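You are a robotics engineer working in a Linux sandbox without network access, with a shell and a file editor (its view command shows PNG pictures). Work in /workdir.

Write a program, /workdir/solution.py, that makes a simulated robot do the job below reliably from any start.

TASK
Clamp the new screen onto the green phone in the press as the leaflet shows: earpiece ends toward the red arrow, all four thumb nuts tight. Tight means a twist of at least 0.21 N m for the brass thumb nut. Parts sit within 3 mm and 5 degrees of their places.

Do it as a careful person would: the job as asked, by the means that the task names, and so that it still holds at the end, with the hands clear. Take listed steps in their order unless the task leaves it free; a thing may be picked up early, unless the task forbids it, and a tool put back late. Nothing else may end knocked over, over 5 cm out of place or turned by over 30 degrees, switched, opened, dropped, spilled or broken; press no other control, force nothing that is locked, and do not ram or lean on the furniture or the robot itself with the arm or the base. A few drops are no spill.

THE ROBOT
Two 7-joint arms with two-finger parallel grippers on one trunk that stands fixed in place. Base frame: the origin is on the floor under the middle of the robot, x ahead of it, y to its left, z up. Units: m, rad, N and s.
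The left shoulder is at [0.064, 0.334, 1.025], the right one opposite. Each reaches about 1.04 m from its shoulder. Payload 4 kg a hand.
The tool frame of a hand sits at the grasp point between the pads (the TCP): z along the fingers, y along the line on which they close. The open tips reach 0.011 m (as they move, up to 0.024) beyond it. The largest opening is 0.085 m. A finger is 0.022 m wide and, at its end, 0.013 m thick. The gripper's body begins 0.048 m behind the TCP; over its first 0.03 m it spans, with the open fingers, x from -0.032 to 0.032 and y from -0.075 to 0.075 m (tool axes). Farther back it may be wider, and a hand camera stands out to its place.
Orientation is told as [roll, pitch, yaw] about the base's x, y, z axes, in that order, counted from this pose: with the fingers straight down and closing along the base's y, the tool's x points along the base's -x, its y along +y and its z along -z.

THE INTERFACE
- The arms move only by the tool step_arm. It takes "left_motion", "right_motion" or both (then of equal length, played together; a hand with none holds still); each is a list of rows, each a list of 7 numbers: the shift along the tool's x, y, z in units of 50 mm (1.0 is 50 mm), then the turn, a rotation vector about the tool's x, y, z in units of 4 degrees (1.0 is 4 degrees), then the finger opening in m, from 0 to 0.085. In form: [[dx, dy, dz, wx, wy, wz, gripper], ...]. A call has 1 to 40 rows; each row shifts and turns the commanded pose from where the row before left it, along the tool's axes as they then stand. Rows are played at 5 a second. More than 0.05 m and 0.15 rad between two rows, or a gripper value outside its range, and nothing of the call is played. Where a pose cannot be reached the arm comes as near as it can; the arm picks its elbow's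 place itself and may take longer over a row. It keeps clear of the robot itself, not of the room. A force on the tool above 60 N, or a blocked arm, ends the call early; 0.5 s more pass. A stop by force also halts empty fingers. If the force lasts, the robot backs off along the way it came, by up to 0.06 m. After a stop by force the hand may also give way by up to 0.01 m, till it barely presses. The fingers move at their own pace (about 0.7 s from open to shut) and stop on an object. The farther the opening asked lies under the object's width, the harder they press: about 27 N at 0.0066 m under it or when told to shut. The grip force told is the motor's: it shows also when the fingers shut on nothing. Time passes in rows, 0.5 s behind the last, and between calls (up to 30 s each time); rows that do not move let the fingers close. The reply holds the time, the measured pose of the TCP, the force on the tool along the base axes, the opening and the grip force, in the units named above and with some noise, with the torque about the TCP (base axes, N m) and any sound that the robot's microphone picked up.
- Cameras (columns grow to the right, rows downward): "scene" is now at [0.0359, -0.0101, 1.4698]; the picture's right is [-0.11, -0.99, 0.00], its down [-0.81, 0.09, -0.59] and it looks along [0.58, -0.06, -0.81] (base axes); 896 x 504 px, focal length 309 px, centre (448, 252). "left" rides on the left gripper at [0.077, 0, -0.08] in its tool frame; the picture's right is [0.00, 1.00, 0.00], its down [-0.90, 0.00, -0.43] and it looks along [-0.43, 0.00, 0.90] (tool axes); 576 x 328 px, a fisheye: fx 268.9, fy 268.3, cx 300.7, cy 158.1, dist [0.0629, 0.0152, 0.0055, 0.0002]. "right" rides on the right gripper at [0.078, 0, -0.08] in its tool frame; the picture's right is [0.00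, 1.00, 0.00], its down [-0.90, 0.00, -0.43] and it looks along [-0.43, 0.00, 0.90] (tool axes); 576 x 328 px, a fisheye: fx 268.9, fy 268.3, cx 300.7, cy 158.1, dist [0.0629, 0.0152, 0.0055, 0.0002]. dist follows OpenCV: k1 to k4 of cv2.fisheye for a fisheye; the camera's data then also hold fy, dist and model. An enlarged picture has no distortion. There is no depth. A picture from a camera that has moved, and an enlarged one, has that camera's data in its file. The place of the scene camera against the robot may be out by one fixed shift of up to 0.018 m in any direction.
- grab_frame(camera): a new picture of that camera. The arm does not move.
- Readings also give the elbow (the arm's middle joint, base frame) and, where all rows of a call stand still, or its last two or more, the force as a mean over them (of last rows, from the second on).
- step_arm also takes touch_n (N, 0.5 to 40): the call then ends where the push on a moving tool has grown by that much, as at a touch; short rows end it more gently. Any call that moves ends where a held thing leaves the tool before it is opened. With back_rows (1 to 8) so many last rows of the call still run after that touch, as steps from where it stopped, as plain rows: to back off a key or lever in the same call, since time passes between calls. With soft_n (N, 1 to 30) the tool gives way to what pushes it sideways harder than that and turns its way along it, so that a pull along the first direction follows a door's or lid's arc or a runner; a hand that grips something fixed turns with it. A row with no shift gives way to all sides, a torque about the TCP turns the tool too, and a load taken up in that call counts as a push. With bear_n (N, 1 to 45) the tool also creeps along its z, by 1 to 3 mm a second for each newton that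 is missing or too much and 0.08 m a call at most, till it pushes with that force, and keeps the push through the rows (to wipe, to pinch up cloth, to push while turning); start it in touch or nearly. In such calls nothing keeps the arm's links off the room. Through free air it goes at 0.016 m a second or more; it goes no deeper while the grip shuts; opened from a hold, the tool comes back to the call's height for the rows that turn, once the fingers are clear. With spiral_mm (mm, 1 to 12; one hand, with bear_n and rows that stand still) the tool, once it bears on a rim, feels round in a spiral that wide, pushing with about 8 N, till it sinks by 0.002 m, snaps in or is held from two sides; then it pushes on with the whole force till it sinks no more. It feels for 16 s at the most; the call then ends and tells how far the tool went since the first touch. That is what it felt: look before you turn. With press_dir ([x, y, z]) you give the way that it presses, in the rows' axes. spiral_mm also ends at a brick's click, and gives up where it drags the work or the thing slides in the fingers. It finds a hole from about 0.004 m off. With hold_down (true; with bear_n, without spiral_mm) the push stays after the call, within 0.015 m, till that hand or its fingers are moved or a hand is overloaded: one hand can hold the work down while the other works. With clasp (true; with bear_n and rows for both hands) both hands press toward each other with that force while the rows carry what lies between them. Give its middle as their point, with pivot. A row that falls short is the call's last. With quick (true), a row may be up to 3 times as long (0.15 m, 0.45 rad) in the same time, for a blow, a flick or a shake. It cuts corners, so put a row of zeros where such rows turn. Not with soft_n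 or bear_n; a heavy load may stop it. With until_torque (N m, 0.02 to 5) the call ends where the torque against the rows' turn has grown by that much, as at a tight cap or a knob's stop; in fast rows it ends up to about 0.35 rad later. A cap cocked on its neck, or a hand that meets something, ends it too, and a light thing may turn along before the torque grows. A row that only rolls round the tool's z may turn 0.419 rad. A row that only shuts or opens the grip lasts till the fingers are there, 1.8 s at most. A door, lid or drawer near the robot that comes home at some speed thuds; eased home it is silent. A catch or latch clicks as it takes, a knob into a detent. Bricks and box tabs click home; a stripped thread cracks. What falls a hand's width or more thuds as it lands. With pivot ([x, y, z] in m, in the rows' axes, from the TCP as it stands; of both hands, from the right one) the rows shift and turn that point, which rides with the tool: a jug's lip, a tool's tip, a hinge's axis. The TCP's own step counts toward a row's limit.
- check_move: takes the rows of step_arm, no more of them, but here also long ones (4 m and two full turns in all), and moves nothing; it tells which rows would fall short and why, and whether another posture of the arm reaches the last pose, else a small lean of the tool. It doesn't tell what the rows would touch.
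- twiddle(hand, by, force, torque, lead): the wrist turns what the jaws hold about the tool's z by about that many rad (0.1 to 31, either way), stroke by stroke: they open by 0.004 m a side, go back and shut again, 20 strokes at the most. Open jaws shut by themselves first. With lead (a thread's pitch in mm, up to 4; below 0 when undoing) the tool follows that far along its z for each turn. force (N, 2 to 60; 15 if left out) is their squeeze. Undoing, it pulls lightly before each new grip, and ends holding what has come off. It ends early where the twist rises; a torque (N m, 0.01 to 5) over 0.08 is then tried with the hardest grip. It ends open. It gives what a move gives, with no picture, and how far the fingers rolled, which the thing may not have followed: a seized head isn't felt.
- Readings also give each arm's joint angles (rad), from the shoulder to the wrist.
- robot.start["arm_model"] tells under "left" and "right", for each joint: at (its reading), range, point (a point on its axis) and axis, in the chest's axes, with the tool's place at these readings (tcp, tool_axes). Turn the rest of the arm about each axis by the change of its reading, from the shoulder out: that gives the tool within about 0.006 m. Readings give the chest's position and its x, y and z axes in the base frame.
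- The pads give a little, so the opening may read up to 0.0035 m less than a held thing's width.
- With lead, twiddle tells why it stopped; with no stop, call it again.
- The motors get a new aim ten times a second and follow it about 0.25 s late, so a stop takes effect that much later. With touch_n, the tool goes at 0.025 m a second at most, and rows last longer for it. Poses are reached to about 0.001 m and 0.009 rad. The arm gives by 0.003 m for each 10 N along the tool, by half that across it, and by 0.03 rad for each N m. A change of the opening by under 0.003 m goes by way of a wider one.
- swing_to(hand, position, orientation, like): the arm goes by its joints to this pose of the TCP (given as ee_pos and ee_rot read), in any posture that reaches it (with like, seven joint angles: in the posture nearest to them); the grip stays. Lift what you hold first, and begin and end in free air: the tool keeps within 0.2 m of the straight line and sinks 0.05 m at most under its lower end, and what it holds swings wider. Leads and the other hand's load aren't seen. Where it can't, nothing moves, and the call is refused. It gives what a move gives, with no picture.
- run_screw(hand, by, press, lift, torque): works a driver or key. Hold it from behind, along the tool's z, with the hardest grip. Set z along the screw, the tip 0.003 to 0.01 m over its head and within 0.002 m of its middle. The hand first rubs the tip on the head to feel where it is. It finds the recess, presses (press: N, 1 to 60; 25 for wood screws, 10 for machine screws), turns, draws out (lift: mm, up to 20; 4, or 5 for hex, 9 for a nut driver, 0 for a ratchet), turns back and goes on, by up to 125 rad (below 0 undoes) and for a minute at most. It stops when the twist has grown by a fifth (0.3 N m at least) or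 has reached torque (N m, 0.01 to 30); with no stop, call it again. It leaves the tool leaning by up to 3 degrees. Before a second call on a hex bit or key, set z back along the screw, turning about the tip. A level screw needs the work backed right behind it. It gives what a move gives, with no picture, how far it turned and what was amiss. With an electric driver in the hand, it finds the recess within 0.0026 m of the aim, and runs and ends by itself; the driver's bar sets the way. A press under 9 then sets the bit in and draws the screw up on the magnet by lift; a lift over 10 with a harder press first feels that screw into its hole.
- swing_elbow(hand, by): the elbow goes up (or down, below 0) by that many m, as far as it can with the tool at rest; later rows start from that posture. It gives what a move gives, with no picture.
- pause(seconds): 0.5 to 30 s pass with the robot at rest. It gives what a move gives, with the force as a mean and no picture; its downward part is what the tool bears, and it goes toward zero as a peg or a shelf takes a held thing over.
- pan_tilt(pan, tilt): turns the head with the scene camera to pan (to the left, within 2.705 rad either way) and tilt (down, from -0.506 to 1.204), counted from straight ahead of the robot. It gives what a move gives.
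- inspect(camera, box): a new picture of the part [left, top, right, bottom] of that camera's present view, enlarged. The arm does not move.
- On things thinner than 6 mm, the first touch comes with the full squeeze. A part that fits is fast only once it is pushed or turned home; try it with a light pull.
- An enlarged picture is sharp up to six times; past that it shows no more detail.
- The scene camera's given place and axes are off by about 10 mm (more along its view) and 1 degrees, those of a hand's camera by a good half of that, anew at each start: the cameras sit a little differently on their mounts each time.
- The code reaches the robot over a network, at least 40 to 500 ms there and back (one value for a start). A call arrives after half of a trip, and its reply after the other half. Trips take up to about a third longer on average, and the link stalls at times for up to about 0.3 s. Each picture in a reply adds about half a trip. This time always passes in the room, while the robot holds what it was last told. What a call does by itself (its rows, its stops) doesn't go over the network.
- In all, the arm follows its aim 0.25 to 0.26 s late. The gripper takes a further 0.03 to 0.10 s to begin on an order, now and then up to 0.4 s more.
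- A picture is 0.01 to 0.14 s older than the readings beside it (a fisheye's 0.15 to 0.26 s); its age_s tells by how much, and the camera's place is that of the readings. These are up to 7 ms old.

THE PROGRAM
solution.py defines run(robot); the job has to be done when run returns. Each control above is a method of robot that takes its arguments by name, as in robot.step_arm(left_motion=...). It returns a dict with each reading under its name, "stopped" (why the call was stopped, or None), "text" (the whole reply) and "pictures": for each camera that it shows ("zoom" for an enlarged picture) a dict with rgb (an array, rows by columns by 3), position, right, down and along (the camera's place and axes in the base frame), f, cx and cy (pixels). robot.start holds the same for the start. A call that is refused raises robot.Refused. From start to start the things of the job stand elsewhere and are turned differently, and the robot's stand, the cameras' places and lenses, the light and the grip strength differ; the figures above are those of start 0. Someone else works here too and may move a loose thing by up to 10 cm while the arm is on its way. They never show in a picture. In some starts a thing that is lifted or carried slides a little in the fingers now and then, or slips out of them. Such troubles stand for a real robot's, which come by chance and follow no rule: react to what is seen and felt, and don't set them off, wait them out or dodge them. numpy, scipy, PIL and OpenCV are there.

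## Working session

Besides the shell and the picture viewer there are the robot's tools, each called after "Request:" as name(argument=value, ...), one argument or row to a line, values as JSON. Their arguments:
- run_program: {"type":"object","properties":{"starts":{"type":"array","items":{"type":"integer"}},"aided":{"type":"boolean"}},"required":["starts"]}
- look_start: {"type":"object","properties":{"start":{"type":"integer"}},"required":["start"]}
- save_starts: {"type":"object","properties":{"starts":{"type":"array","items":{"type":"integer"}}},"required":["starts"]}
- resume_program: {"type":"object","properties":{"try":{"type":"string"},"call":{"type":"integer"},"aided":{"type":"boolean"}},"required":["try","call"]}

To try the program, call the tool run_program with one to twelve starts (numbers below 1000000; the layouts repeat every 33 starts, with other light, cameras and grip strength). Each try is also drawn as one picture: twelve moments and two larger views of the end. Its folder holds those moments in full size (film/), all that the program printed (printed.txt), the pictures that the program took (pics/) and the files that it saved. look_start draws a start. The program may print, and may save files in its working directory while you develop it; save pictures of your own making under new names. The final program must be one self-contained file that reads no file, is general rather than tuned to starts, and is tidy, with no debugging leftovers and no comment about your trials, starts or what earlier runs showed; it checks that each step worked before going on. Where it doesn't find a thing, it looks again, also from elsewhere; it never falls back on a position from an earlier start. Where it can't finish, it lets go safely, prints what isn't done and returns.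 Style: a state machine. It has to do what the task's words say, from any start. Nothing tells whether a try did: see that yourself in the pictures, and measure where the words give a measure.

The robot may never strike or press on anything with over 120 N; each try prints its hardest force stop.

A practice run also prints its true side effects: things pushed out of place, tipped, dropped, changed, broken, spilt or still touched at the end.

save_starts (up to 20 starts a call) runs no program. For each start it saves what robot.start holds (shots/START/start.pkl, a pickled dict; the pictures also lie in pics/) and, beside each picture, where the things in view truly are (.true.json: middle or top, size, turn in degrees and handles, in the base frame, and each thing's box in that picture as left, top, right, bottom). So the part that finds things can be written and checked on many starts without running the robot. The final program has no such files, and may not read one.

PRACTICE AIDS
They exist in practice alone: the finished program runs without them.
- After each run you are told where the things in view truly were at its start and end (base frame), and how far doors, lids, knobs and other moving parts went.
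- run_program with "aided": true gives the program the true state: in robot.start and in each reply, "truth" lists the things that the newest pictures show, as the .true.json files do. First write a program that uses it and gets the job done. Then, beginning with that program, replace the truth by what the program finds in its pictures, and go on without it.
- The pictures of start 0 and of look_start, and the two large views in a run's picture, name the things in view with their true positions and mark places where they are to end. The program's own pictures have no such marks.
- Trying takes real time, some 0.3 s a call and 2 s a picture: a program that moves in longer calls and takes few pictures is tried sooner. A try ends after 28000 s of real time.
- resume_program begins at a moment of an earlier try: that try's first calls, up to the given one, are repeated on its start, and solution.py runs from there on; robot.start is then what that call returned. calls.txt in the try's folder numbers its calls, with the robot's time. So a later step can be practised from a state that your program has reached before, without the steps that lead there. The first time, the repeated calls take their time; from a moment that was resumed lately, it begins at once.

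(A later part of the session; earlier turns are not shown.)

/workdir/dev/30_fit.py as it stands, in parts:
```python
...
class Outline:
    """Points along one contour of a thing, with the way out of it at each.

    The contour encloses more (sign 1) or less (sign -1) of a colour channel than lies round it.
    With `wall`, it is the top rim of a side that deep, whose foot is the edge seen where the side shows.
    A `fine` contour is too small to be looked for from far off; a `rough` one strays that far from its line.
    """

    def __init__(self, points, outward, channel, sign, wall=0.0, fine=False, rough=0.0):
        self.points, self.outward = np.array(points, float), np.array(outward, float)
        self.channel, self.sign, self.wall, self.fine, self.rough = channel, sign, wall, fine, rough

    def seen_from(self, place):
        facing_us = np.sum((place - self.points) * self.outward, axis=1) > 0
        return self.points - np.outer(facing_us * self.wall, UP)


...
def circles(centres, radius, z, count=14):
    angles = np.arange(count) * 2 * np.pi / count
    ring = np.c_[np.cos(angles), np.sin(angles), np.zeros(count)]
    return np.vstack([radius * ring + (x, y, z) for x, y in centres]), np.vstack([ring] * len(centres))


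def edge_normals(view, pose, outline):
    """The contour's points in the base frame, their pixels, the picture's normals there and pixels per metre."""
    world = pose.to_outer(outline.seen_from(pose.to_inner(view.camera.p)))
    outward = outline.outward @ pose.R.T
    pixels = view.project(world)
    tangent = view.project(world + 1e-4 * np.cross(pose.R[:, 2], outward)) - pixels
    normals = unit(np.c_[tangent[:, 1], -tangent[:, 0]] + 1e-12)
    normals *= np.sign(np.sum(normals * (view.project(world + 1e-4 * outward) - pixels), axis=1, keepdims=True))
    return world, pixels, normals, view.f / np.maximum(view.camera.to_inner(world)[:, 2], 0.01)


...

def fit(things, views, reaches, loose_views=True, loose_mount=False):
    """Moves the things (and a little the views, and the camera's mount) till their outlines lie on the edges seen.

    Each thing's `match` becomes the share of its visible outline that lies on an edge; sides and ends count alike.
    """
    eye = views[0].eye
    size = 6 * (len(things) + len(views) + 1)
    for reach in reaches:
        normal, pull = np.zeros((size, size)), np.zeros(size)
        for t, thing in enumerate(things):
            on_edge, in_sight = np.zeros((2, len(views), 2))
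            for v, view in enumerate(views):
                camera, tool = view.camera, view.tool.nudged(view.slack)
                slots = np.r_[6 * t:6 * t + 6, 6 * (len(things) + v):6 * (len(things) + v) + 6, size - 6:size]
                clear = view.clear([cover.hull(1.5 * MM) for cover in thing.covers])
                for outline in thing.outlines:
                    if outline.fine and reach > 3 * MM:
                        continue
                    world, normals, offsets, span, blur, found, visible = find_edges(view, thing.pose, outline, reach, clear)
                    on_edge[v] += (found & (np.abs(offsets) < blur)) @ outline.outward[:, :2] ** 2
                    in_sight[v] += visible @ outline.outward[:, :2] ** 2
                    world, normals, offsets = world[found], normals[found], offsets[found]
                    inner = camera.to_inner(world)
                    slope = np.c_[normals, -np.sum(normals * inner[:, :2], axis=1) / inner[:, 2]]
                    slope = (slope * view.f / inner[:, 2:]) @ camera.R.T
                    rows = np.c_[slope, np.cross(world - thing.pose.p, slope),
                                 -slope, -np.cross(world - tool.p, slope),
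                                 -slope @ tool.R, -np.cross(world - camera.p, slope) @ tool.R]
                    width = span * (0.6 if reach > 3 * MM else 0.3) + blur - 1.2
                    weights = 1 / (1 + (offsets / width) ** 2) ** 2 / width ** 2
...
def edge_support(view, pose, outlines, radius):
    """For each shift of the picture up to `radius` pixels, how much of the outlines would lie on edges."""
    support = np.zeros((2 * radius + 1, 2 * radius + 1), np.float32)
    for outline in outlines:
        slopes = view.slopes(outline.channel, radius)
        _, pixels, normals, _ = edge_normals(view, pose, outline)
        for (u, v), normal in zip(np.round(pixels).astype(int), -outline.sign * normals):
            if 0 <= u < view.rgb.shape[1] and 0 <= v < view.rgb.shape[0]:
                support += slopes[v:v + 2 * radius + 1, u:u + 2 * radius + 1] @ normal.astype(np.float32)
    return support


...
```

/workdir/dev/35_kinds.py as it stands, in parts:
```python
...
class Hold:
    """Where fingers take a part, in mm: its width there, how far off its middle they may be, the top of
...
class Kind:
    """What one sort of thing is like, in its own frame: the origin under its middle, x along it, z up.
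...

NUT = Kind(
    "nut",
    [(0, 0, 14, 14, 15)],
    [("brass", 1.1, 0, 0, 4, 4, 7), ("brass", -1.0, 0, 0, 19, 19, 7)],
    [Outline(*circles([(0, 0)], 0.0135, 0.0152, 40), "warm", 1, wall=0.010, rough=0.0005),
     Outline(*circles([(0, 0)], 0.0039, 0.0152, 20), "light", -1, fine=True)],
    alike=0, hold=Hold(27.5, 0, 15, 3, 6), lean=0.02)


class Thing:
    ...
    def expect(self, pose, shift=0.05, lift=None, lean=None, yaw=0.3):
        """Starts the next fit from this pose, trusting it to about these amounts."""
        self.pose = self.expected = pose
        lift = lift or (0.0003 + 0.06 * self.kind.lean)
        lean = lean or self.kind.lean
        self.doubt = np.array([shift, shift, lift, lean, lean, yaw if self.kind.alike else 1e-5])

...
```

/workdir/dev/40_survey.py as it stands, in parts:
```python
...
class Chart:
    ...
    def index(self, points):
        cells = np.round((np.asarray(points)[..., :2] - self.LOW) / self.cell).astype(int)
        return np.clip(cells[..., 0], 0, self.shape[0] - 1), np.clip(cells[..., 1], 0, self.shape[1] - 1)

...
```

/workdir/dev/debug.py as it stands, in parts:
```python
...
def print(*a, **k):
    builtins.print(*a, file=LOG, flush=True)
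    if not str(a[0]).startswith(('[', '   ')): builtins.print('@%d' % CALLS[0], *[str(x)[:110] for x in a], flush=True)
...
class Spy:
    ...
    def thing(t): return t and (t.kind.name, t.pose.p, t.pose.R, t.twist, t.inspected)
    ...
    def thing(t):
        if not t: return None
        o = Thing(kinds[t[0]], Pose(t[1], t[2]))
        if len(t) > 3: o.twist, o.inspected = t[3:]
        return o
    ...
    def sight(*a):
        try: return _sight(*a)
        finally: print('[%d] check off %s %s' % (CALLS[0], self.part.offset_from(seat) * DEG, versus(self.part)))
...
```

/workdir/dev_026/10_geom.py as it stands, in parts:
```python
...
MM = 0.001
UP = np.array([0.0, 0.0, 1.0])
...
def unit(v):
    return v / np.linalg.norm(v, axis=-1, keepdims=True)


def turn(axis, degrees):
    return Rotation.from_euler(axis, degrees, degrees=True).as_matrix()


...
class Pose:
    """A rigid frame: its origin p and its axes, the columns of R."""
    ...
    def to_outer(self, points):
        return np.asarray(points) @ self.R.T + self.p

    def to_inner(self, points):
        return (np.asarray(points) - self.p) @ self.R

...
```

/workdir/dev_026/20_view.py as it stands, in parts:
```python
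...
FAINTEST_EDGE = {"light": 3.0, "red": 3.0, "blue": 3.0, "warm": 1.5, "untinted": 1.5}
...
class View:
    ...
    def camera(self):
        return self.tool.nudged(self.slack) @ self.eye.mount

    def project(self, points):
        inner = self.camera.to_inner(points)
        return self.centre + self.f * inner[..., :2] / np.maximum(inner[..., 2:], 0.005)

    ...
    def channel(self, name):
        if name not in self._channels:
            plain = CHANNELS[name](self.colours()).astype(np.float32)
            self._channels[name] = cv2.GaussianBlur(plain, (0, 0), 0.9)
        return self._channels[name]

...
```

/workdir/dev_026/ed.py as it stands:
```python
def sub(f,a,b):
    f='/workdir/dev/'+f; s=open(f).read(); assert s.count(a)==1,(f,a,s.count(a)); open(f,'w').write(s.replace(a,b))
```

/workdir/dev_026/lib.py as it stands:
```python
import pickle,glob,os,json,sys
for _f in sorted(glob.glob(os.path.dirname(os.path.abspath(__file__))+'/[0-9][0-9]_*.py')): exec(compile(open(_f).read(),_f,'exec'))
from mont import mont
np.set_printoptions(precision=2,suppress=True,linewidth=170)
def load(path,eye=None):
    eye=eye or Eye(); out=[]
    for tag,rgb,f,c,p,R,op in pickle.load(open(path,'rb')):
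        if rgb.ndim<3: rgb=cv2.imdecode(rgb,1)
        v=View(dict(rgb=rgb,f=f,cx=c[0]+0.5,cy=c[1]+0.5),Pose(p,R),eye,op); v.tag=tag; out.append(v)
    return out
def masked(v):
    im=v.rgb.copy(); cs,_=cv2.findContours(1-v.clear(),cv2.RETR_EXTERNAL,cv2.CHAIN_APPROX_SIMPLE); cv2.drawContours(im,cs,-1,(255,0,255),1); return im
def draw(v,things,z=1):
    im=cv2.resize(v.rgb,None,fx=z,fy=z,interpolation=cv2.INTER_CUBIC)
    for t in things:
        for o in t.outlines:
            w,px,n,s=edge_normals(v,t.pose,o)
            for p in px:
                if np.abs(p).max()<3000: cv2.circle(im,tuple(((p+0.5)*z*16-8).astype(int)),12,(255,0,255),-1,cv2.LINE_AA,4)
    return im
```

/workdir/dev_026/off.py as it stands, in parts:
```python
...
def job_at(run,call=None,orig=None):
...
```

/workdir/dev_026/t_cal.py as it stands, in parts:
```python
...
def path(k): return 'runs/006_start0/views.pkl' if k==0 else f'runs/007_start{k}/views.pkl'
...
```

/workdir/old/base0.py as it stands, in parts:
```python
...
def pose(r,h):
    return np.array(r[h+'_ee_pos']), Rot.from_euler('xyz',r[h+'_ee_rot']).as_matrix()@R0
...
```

```bash
cd /workdir/dev; python3 - <<'E'
from ed import sub
# ---- fit
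sub('30_fit.py','''    A `fine` contour is too small to be looked for from far off; a `rough` one strays that far from its line.
    """

    def __init__(self, points, outward, channel, sign, wall=0.0, fine=False, rough=0.0):
        self.points, self.outward = np.array(points, float), np.array(outward, float)
        self.channel, self.sign, self.wall, self.fine, self.rough = channel, sign, wall, fine, rough

    def seen_from(self, place):
        facing_us = np.sum((place - self.points) * self.outward, axis=1) > 0
        return self.points - np.outer(facing_us * self.wall, UP)
''','''    With `face`, it shows only from above (1) or from below (-1).
    A `fine` contour is too small to be looked for from far off; a `rough` one strays that far from its line.
    """

    def __init__(self, points, outward, channel, sign, wall=0.0, face=0, fine=False, rough=0.0):
        self.points, self.outward = np.array(points, float), np.array(outward, float)
        self.along = np.cross(UP, self.outward)
        self.channel, self.sign, self.wall, self.face, self.fine, self.rough = channel, sign, wall, face, fine, rough

    def shows(self, sights):
        """Which points are on the contour when seen from these directions."""
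        return self.face * sights[:, 2] >= 0.3 * abs(self.face)

    def seen_from(self, place):
        """The points that show from this place, with the ways out of the contour and along it."""
        sights = unit(place - self.points)
        facing_us, shown = np.sum(sights * self.outward, axis=1) > 0, self.shows(sights)
        return (self.points - np.outer(facing_us * self.wall, UP))[shown], self.outward[shown], self.along[shown]


class Drum(Outline):
    """The contour of a round body (radius, bottom, top) from any side, less where it is seen against a second one."""

    def __init__(self, body, second, count, channel, sign, rough=0.0):
        rings = [circles([(0, 0)], body[0], z, count) for z in np.linspace(body[1], body[2], 2 + count // 10)]
        super().__init__(*map(np.vstack, zip(*rings)), channel, sign, rough=rough)
        self.outward[:count, 2], self.outward[-count:, 2], self.along[count:-count] = -1, 1, UP
        self.second, self.spacing = second, 2 * np.pi / count

    def shows(self, sights):
        wall, end = np.sum(unit(sights[:, :2]) * self.outward[:, :2], axis=1), sights[:, 2] * self.outward[:, 2]
        on_rim = (np.sum(sights[:, :2] * self.outward[:, :2], axis=1) * end < 0)
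        on_side = (self.outward[:, 2] == 0) & (np.abs(wall) < self.spacing / 2) & (np.abs(sights[:, 2]) < 0.9)
        rays = self.points[:, None] + np.arange(-20, 21)[:, None] * MM * sights[:, None]
        radius, bottom, top = self.second
        against = (np.hypot(rays[..., 0], rays[..., 1]) < radius) & (rays[..., 2] >= bottom) & (rays[..., 2] <= top)
        return (on_rim | on_side) & ~against.any(axis=1)
''')
s=open('30_fit.py').read()
i=s.index('def edge_normals('); j=s.index('def fit(')
s=s[:i]+'''def in_picture(view, pose, outline):
    """The contour's points in the base frame, their pixels, the picture's normals there and their own ways out."""
    points, outward, along = outline.seen_from(pose.to_inner(view.camera.p))
    pixels, beyond, further = (view.project(pose.to_outer(points + 1e-4 * step)) for step in (0, outward, along))
    normals = unit((further - pixels)[:, ::-1] * (1, -1) + 1e-12)
    normals *= np.sign(np.sum(normals * (beyond - pixels), axis=1, keepdims=True))
    return pose.to_outer(points), pixels, normals, outward


def find_edges(view, outline, pixels, normals, span, clear):
    """How far along its normal, up to `span` pixels, the picture has each point's edge; if at all; if it is in sight."""
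    steps = np.arange(-np.ceil(span) - 1, np.ceil(span) + 1.1, 0.5)
    lines = (pixels[:, None] + steps[:, None] * normals[:, None]).astype(np.float32)
    values = cv2.remap(view.channel(outline.channel), lines, None, cv2.INTER_CUBIC)
    shown = cv2.remap(clear, lines, None, cv2.INTER_NEAREST) > 0
    drop = outline.sign * (values[:, :-2] - values[:, 2:])
    peaks = (drop[:, 1:-1] >= drop[:, :-2]) & (drop[:, 1:-1] > drop[:, 2:]) & shown[:, :-4] & shown[:, 4:]
    merit = peaks * np.maximum(drop[:, 1:-1], 0) * (1 - 0.5 * (steps[2:-2] / (span + 1)) ** 2)
    best, each = merit.argmax(axis=1), np.arange(len(pixels))
    before, at, after = drop[each, best], drop[each, best + 1], drop[each, best + 2]
    offsets = steps[best + 2] + 0.25 * (before - after) / np.minimum(before - 2 * at + after, -1e-6)
    visible = shown[:, len(steps) // 2]
    return offsets, visible & (merit[each, best] > 0) & (at > FAINTEST_EDGE[outline.channel]), visible


'''+s[j:]
open('30_fit.py','w').write(s)
sub('30_fit.py','''                    if outline.fine and reach > 3 * MM:
                        continue
                    world, normals, offsets, span, blur, found, visible = find_edges(view, thing.pose, outline, reach, clear)
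                    on_edge[v] += (found & (np.abs(offsets) < blur)) @ outline.outward[:, :2] ** 2
                    in_sight[v] += visible @ outline.outward[:, :2] ** 2
''','''                    world, pixels, normals, outward = in_picture(view, thing.pose, outline)
                    if len(world) == 0 or outline.fine and reach > 3 * MM:
                        continue
                    scale = view.f / max(np.median(camera.to_inner(world)[:, 2]), 0.01)
                    span, blur = max(2.5, reach * scale), 1.2 + outline.rough * scale
                    offsets, found, visible = find_edges(view, outline, pixels, normals, span, clear)
                    on_edge[v] += (found & (np.abs(offsets) < blur)) @ outward[:, :2] ** 2
                    in_sight[v] += visible @ outward[:, :2] ** 2
''')
sub('30_fit.py','''        _, pixels, normals, _ = edge_normals(view, pose, outline)''','''        _, pixels, normals, _ = in_picture(view, pose, outline)''')
sub('lib.py','edge_normals(v,t.pose,o)','in_picture(v,t.pose,o)')
# ---- kinds
sub('35_kinds.py','''NUT = Kind(
''','''KNURL, COLLAR = np.array([(13.5, 5.2, 15.2), (7.5, 0, 5.2)]) * MM      # a nut's two bodies: radius, bottom, top
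NUT_MIDDLE = KNURL[1:].mean() * UP

NUT = Kind(
''')
sub('35_kinds.py','''    [Outline(*circles([(0, 0)], 0.0135, 0.0152, 40), "warm", 1, wall=0.010, rough=0.0005),
     Outline(*circles([(0, 0)], 0.0039, 0.0152, 20), "light", -1, fine=True)],
    alike=0, hold=Hold(27.5, 0, 15, 3, 6), lean=0.02)
''','''    [Drum(KNURL, COLLAR, 40, "warm", 1, rough=0.0005), Drum(COLLAR, KNURL, 20, "warm", 1),
     Outline(*circles([(0, 0)], 0.0039, KNURL[2], 20), "light", -1, face=1, fine=True),
     Outline(*circles([(0, 0)], 0.0039, 0.0, 16), "light", -1, face=-1, fine=True),
     Outline(*circles([(0, 0)], COLLAR[0], 0.0, 16), "light", 1, face=-1, fine=True)],
    alike=0, hold=Hold(27.5, 0, 15, 3, 5), lean=0.02)


def nut_poses(middle, tips=(0, 180, 90, 155, 25), step=30):
    """The poses of a nut round this middle, tipped by these angles in all directions."""
    turns = [turn("ZY", (yaw, tip)) for tip in tips for yaw in range(0, 360, step if tip % 180 else 360)]
    return [Pose(middle - R @ NUT_MIDDLE, R) for R in turns]
''')
sub('35_kinds.py','''yaw if self.kind.alike else 1e-5])''','''yaw if self.kind.alike else lean])''')
E
cat > t_nut3.py <<'E'
from off import *
import time,ast
cases=[]
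for run in ('028_start13','028_start17'):
    j=job_at(run) if os.path.exists('/workdir/runs/%s/snaps.pkl'%run) else None
    print(run,j)
E
ls ../runs/028_start13; grep -c odd ../runs/028_start1[37]/log.txt; grep measure_up ../runs/028_*/log.txt
```

```text
calls.txt
film
film.png
log.txt
noway151.pkl
pics
printed.txt
solution.py
start.pkl
views.pkl
../runs/028_start13/log.txt:9
../runs/028_start17/log.txt:6
../runs/028_start12/log.txt:[33 102s] measure_up [ 579.82 -164.81  739.79] yaw 0.00 mount [ 5.05  2.25 -8.1   0.01  0.5  -0.31] loose papaphscplnunununu
../runs/028_start13/log.txt:[33 112s] measure_up [ 630.24 -214.83  740.02] yaw 0.00 mount [ 3.25 -2.07  2.82 -0.15 -0.61  0.34] loose papaphscplnunununu
../runs/028_start17/log.txt:[33 108s] measure_up [ 629.56 -215.02  740.  ] yaw 0.04 mount [-4.08 -3.5   4.85 -0.2   0.38  0.06] loose papaphscplnunununu
../runs/028_start2/log.txt:[33 106s] measure_up [ 480.14 -215.17  739.86] yaw 0.05 mount [ 3.2   3.43 -0.25 -0.07 -0.26  0.13] loose papaphscplnunununu
```

```bash
cd /workdir/dev && wc -l *.py && cat build.sh && cat 10_geom.py 20_view.py 30_fit.py
```

```text
    81 10_geom.py
   109 20_view.py
   199 30_fit.py
   155 35_kinds.py
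   154 40_survey.py
   151 45_bench.py
   202 50_arm.py
   256 55_plan.py
   446 70_job.py
     2 _resume.py
     1 _stop.py
   146 debug.py
     2 ed.py
    20 lib.py
    78 m_dims.py
    12 m_map.py
    30 m_parts.py
    44 m_parts2.py
    35 m_press.py
    19 m_press2.py
    21 m_rack.py
    16 m_tab.py
    12 mont.py
    35 off.py
     7 resume.py
    11 t_cal.py
    23 t_cal2.py
    13 t_choose.py
    21 t_collect.py
    19 t_detect.py
    10 t_find.py
     7 t_first.py
    18 t_hard.py
    18 t_noway.py
    13 t_nut.py
     6 t_nut3.py
    23 t_plan.py
    24 t_plate.py
    22 t_scores.py
    30 t_survey.py
     7 t_v.py
    19 x_bear.py
    28 x_drag.py
    41 x_drop.py
    18 x_nut.py
    44 x_roll.py
    33 x_scr.py
    34 x_tol.py
  2715 total
#!/bin/sh
cd /workdir/dev; cat [0-9][0-9]_*.py $@ > ../solution.py; cd ..; python3 -m py_compile solution.py && wc -l solution.py
"""Loads the screen press in the leaflet's order (pad, phone, screen, pad, plate) and tightens its four nuts.

Things are found by fitting their known outlines to enlarged pictures from the hand cameras.
The work itself is the state machine `Job` at the end of the file.
"""
import re

import cv2
import numpy as np
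from scipy.optimize import least_squares
from scipy.spatial.transform import Rotation

MM = 0.001
UP = np.array([0.0, 0.0, 1.0])
DOWNWARD = np.diag([-1.0, 1.0, -1.0])


# ---------------------------------------------------------------- geometry

def unit(v):
    return v / np.linalg.norm(v, axis=-1, keepdims=True)


def turn(axis, degrees):
    return Rotation.from_euler(axis, degrees, degrees=True).as_matrix()


def spin(vector):
    return Rotation.from_rotvec(vector).as_matrix()


def spin_between(a, b):
    """The rotation vector (base axes) that takes the axes a to the axes b."""
    return Rotation.from_matrix(b @ a.T).as_rotvec()


def degrees_between(a, b):
    return float(np.degrees(np.arccos(np.clip(unit(a) @ unit(b), -1, 1))))


def wrap(degrees):
    return (degrees + 180.0) % 360.0 - 180.0


class Pose:
    """A rigid frame: its origin p and its axes, the columns of R."""

    def __init__(self, p=(0, 0, 0), R=None):
        self.p = np.array(p, float)
        self.R = np.eye(3) if R is None else np.array(R, float)

    def __matmul__(self, other):
        return Pose(self.p + self.R @ other.p, self.R @ other.R)

    def inverse(self):
        return Pose(-self.R.T @ self.p, self.R.T)

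    def to_outer(self, points):
        return np.asarray(points) @ self.R.T + self.p

    def to_inner(self, points):
        return (np.asarray(points) - self.p) @ self.R

    def shifted(self, by):
        return Pose(self.p + by, self.R)

    def nudged(self, step):
        """Shifted by step[:3] and turned about its own origin by step[3:] (outer axes)."""
        return Pose(self.p + step[:3], spin(step[3:]) @ self.R)

    def step_to(self, other):
        return np.r_[other.p - self.p, spin_between(self.R, other.R)]

    @property
    def yaw(self):
        return float(np.degrees(np.arctan2(self.R[1, 0], self.R[0, 0])))

    @property
    def tilt(self):
        return float(np.degrees(np.arccos(min(1.0, abs(self.R[2, 2])))))


# ---------------------------------------------------------------- pictures

LENS_R = Rotation.from_euler("xyz", [-25.5, 0, 90], degrees=True).as_matrix()
LENS = Pose([0.0775, 0.0, -0.080], LENS_R)      # a hand camera in its tool frame, as told
BENCH_COLOUR = np.array([150.0, 136.0, 98.0])   # pictures are balanced to this bench colour
PLATE_TINT = np.array([114.0, 135.0, 135.0])    # whatever is seen through the plate comes nearer to this


def untinted(colours):
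    gap = np.log((colours + 4) / PLATE_TINT)
    return 100 * np.linalg.norm(gap - 0.55 * gap.mean(axis=2, keepdims=True), axis=2)


CHANNELS = {
    "light": lambda colours: colours.mean(axis=2),
    "red": lambda colours: colours @ (1.0, -1.0, 0.0),
    "blue": lambda colours: colours @ (-1.0, 0.0, 1.0),
    "warm": lambda colours: colours @ (0.7, 0.3, -1.0),
    "untinted": untinted,
}
FAINTEST_EDGE = {"light": 3.0, "red": 3.0, "blue": 3.0, "warm": 1.5, "untinted": 1.5}


def tip_reach(opening):
    """How far the finger tips stand out beyond the TCP at this opening."""
    return 0.011 + np.sqrt(0.0575 ** 2 - (opening / 2 - 0.0057) ** 2) - 0.04405


def corners(x, y, z):
    return np.array([[a, b, c] for a in x for b in y for c in z], float)


class Eye:
    """What is learnt about one hand camera: its true mount and its colour gains."""

    def __init__(self):
        self.mount = LENS
        self.gain = np.ones(3)
        self.known = False


class View:
    """An enlarged (pinhole) picture and the tool pose from which it was taken."""

    def __init__(self, picture, tool, eye, opening):
        self.rgb = picture["rgb"]
        self.f = float(picture["f"])
        self.centre = np.array([picture["cx"], picture["cy"]], float) - 0.5
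        self.tool, self.eye, self.opening = tool, eye, opening
        self.slack = np.zeros(6)
        self._channels = {}

    @property
    def camera(self):
        return self.tool.nudged(self.slack) @ self.eye.mount

    def project(self, points):
        inner = self.camera.to_inner(points)
        return self.centre + self.f * inner[..., :2] / np.maximum(inner[..., 2:], 0.005)

    def colours(self):
        return self.rgb.astype(np.float32) * self.eye.gain.astype(np.float32)

    def channel(self, name):
        if name not in self._channels:
            plain = CHANNELS[name](self.colours()).astype(np.float32)
            self._channels[name] = cv2.GaussianBlur(plain, (0, 0), 0.9)
        return self._channels[name]

    def slopes(self, name, border):
        """The channel's gradient, with strong edges counting no more than clear ones, in a blank border."""
        if (name, border) not in self._channels:
            smooth = cv2.GaussianBlur(self.channel(name), (0, 0), 1.5)
            slopes = np.dstack([cv2.Sobel(smooth, cv2.CV_32F, 1, 0), cv2.Sobel(smooth, cv2.CV_32F, 0, 1)]) / 8
            slopes *= self.clear()[..., None] / (np.linalg.norm(slopes, axis=2, keepdims=True) + FAINTEST_EDGE[name])
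            self._channels[name, border] = np.pad(slopes, ((border, border), (border, border), (0, 0)))
        return self._channels[name, border]

    def on_level(self, pixel, z):
        camera = self.camera
        ray = camera.R @ np.r_[(pixel - self.centre) / self.f, 1.0]
        return camera.p + ray * (z - camera.p[2]) / ray[2]

    def clear(self, covers=()):
        """1 where the picture is hidden neither by the gripper nor by these sets of points."""
        half, tip = self.opening / 2, tip_reach(self.opening)
        blocks = [corners((-0.04, 0.04), (-0.06, 0.06), (-0.075, -0.044))]
        for side in (-1, 1):
            blocks.append(corners((-0.0125, 0.0125), (side * (half - 0.0015), side * (half + 0.016)),
                                  (tip - 0.04, tip + 0.0015)))
            blocks.append(corners((-0.021, 0.021), (side * (half - 0.004), side * (half + 0.038)),
                                  (-0.07, tip - 0.037)))
        mask, tool = np.ones(self.rgb.shape[:2], np.uint8), self.tool.nudged(self.slack)
        for block in [*map(tool.to_outer, blocks), *covers]:
            outline = np.clip(self.project(block), -5000, 5000)
            cv2.fillConvexPoly(mask, cv2.convexHull(outline.astype(np.int32)), 0)
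        return mask

    def shows(self, points):
        pixels = self.project(points).astype(np.float32).reshape(1, -1, 2)
        return cv2.remap(self.clear(), pixels, None, cv2.INTER_NEAREST)[0] > 0

    def from_above(self, grid):
        """The colours seen at a grid of points, and where they are seen at all."""
        pixels = self.project(grid).astype(np.float32)
        return (cv2.remap(self.colours(), pixels, None, cv2.INTER_LINEAR),
                cv2.remap(self.clear(), pixels, None, cv2.INTER_NEAREST) > 0)


# ---------------------------------------------------------------- fitting outlines to pictures

class Outline:
    """Points along one contour of a thing, with the way out of it at each.

    The contour encloses more (sign 1) or less (sign -1) of a colour channel than lies round it.
    With `wall`, it is the top rim of a side that deep, whose foot is the edge seen where the side shows.
    With `face`, it shows only from above (1) or from below (-1).
    A `fine` contour is too small to be looked for from far off; a `rough` one strays that far from its line.
    """

    def __init__(self, points, outward, channel, sign, wall=0.0, face=0, fine=False, rough=0.0):
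        self.points, self.outward = np.array(points, float), np.array(outward, float)
        self.along = np.cross(UP, self.outward)
        self.channel, self.sign, self.wall, self.face, self.fine, self.rough = channel, sign, wall, face, fine, rough

    def shows(self, sights):
        """Which points are on the contour when seen from these directions."""
        return self.face * sights[:, 2] >= 0.3 * abs(self.face)

    def seen_from(self, place):
        """The points that show from this place, with the ways out of the contour and along it."""
        sights = unit(place - self.points)
        facing_us, shown = np.sum(sights * self.outward, axis=1) > 0, self.shows(sights)
        return (self.points - np.outer(facing_us * self.wall, UP))[shown], self.outward[shown], self.along[shown]


class Drum(Outline):
    """The contour of a round body (radius, bottom, top) from any side, less where it is seen against a second one."""

    def __init__(self, body, second, count, channel, sign, rough=0.0):
        rings = [circles([(0, 0)], body[0], z, count) for z in np.linspace(body[1], body[2], 2 + count // 10)]
        super().__init__(*map(np.vstack, zip(*rings)), channel, sign, rough=rough)
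        self.outward[:count, 2], self.outward[-count:, 2], self.along[count:-count] = -1, 1, UP
        self.second, self.spacing = second, 2 * np.pi / count

    def shows(self, sights):
        wall, end = np.sum(unit(sights[:, :2]) * self.outward[:, :2], axis=1), sights[:, 2] * self.outward[:, 2]
        on_rim = (np.sum(sights[:, :2] * self.outward[:, :2], axis=1) * end < 0)
        on_side = (self.outward[:, 2] == 0) & (np.abs(wall) < self.spacing / 2) & (np.abs(sights[:, 2]) < 0.9)
        rays = self.points[:, None] + np.arange(-20, 21)[:, None] * MM * sights[:, None]
        radius, bottom, top = self.second
        against = (np.hypot(rays[..., 0], rays[..., 1]) < radius) & (rays[..., 2] >= bottom) & (rays[..., 2] <= top)
        return (on_rim | on_side) & ~against.any(axis=1)


def polygon(vertices, z, margin, spacing=4 * MM):
    """Points on the sides of an anticlockwise polygon, leaving out its corners."""
    points, outward = [], []
    for a, b in zip(np.array(vertices), np.roll(vertices, -1, axis=0)):
        length, along = np.linalg.norm(b - a), unit(b - a)
        for s in np.linspace(margin, length - margin, max(3, round(length / spacing))):
            points.append([*(a + s * along), z])
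            outward.append([along[1], -along[0], 0])
    return points, outward


def rectangle(half_x, half_y, z, margin, centre=(0, 0), spacing=4 * MM):
    signs = np.array([(1, 1), (-1, 1), (-1, -1), (1, -1)])
    return polygon(signs * (half_x, half_y) + centre, z, margin, spacing)


def circles(centres, radius, z, count=14):
    angles = np.arange(count) * 2 * np.pi / count
    ring = np.c_[np.cos(angles), np.sin(angles), np.zeros(count)]
    return np.vstack([radius * ring + (x, y, z) for x, y in centres]), np.vstack([ring] * len(centres))


def in_picture(view, pose, outline):
    """The contour's points in the base frame, their pixels, the picture's normals there and their own ways out."""
    points, outward, along = outline.seen_from(pose.to_inner(view.camera.p))
    pixels, beyond, further = (view.project(pose.to_outer(points + 1e-4 * step)) for step in (0, outward, along))
    normals = unit((further - pixels)[:, ::-1] * (1, -1) + 1e-12)
    normals *= np.sign(np.sum(normals * (beyond - pixels), axis=1, keepdims=True))
    return pose.to_outer(points), pixels, normals, outward


def find_edges(view, outline, pixels, normals, span, clear):
    """How far along its normal, up to `span` pixels, the picture has each point's edge; if at all; if it is in sight."""
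    steps = np.arange(-np.ceil(span) - 1, np.ceil(span) + 1.1, 0.5)
    lines = (pixels[:, None] + steps[:, None] * normals[:, None]).astype(np.float32)
    values = cv2.remap(view.channel(outline.channel), lines, None, cv2.INTER_CUBIC)
    shown = cv2.remap(clear, lines, None, cv2.INTER_NEAREST) > 0
    drop = outline.sign * (values[:, :-2] - values[:, 2:])
    peaks = (drop[:, 1:-1] >= drop[:, :-2]) & (drop[:, 1:-1] > drop[:, 2:]) & shown[:, :-4] & shown[:, 4:]
    merit = peaks * np.maximum(drop[:, 1:-1], 0) * (1 - 0.5 * (steps[2:-2] / (span + 1)) ** 2)
    best, each = merit.argmax(axis=1), np.arange(len(pixels))
    before, at, after = drop[each, best], drop[each, best + 1], drop[each, best + 2]
    offsets = steps[best + 2] + 0.25 * (before - after) / np.minimum(before - 2 * at + after, -1e-6)
    visible = shown[:, len(steps) // 2]
    return offsets, visible & (merit[each, best] > 0) & (at > FAINTEST_EDGE[outline.channel]), visible


def fit(things, views, reaches, loose_views=True, loose_mount=False):
    """Moves the things (and a little the views, and the camera's mount) till their outlines lie on the edges seen.

    Each thing's `match` becomes the share of its visible outline that lies on an edge; sides and ends count alike.
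    """
    eye = views[0].eye
    size = 6 * (len(things) + len(views) + 1)
    for reach in reaches:
        normal, pull = np.zeros((size, size)), np.zeros(size)
        for t, thing in enumerate(things):
            on_edge, in_sight = np.zeros((2, len(views), 2))
            for v, view in enumerate(views):
                camera, tool = view.camera, view.tool.nudged(view.slack)
                slots = np.r_[6 * t:6 * t + 6, 6 * (len(things) + v):6 * (len(things) + v) + 6, size - 6:size]
                clear = view.clear([cover.hull(1.5 * MM) for cover in thing.covers])
                for outline in thing.outlines:
                    world, pixels, normals, outward = in_picture(view, thing.pose, outline)
                    if len(world) == 0 or outline.fine and reach > 3 * MM:
                        continue
                    scale = view.f / max(np.median(camera.to_inner(world)[:, 2]), 0.01)
                    span, blur = max(2.5, reach * scale), 1.2 + outline.rough * scale
                    offsets, found, visible = find_edges(view, outline, pixels, normals, span, clear)
                    on_edge[v] += (found & (np.abs(offsets) < blur)) @ outward[:, :2] ** 2
                    in_sight[v] += visible @ outward[:, :2] ** 2
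                    world, normals, offsets = world[found], normals[found], offsets[found]
                    inner = camera.to_inner(world)
                    slope = np.c_[normals, -np.sum(normals * inner[:, :2], axis=1) / inner[:, 2]]
                    slope = (slope * view.f / inner[:, 2:]) @ camera.R.T
                    rows = np.c_[slope, np.cross(world - thing.pose.p, slope),
                                 -slope, -np.cross(world - tool.p, slope),
                                 -slope @ tool.R, -np.cross(world - camera.p, slope) @ tool.R]
                    width = span * (0.6 if reach > 3 * MM else 0.3) + blur - 1.2
                    weights = 1 / (1 + (offsets / width) ** 2) ** 2 / width ** 2
                    normal[np.ix_(slots, slots)] += rows.T @ (rows * weights[:, None])
                    pull[slots] += rows.T @ (weights * offsets)
            thing.matches = np.mean(on_edge / np.maximum(in_sight, 8), axis=1)
            thing.match = np.mean(on_edge.sum(axis=0) / np.maximum(in_sight.sum(axis=0), 8))
        doubts = [thing.doubt for thing in things] + [VIEW_DOUBT if loose_views else FIXED] * len(views)
        doubts.append(MOUNT_DOUBT if loose_mount else FIXED)
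        strayed = [thing.expected.step_to(thing.pose) for thing in things]
        strayed += [view.slack * loose_views for view in views] + [LENS.step_to(eye.mount) * loose_mount]
        stiffness = np.concatenate(doubts) ** -2.0
        step = np.linalg.solve(normal + np.diag(stiffness), pull - stiffness * np.concatenate(strayed)).reshape(-1, 6)
        for thing, change in zip(things, step):
            thing.pose = thing.pose.nudged(change)
        for view, change in zip(views, step[len(things):]):
            view.slack = view.slack + change
        eye.mount = eye.mount.nudged(step[-1])


def edge_support(view, pose, outlines, radius):
    """For each shift of the picture up to `radius` pixels, how much of the outlines would lie on edges."""
    support = np.zeros((2 * radius + 1, 2 * radius + 1), np.float32)
    for outline in outlines:
        slopes = view.slopes(outline.channel, radius)
        _, pixels, normals, _ = in_picture(view, pose, outline)
        for (u, v), normal in zip(np.round(pixels).astype(int), -outline.sign * normals):
            if 0 <= u < view.rgb.shape[1] and 0 <= v < view.rgb.shape[0]:
                support += slopes[v:v + 2 * radius + 1, u:u + 2 * radius + 1] @ normal.astype(np.float32)
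    return support


def search(thing, view, within, lifts=(0.0,), yaws=(0.0,)):
    """Puts the thing at the level shift, lift (along the line of sight) and yaw that suit the picture best."""
    camera = view.camera
    depth = camera.to_inner(thing.pose.p)[2]
    radius = int(within * view.f / depth)
    sight = unit(camera.p - thing.pose.p)
    best = (-np.inf, thing.pose)
    for lift in lifts:
        for yaw in yaws:
            pose = Pose(thing.pose.p + lift * sight, turn("z", yaw) @ thing.pose.R)
            support = edge_support(view, pose, thing.outlines, radius)
            v, u = np.unravel_index(support.argmax(), support.shape)
            if support[v, u] > best[0]:
                pixel = view.project(pose.p) + (u - radius, v - radius)
                best = (support[v, u], Pose(view.on_level(pixel, pose.p[2]), pose.R))
    thing.pose = best[1]
    return best[0]


def locate(thing, view, others=()):
    """Fits the thing to a close picture where it is expected; failing that, round there and round other poses."""
    start, fits = thing.expected, []
    for reaches in (CLOSE_FIT[4:], CLOSE_FIT):
        thing.pose = start
        fit([thing], [view], reaches, loose_views=False)
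        fits.append((thing.match + 0.1, thing.match, thing.pose))
    best = max(fits, key=lambda trial: trial[0])
    for pose in [start, *others]:
        if best[1] > 0.8:
            break
        thing.pose = pose
        search(thing, view, 20 * MM, lifts=np.array([-5, 0, 5]) * MM, yaws=(-6, 0, 6) if thing.kind.alike else (0,))
        thing.expected = thing.pose
        fit([thing], [view], CLOSE_FIT, loose_views=False)
        if thing.match > best[0]:
            best = (thing.match, thing.match, thing.pose)
    _, thing.match, thing.pose = best


CLOSE_FIT = np.array([5, 4, 3, 3, 2, 1.5, 1, 1]) * MM
FIXED = np.full(6, 1e-8)
VIEW_DOUBT = np.array([0.35 * MM] * 3 + [0.0008] * 3)
MOUNT_DOUBT = np.array([5 * MM, 5 * MM, 9 * MM] + [0.012] * 3)
```

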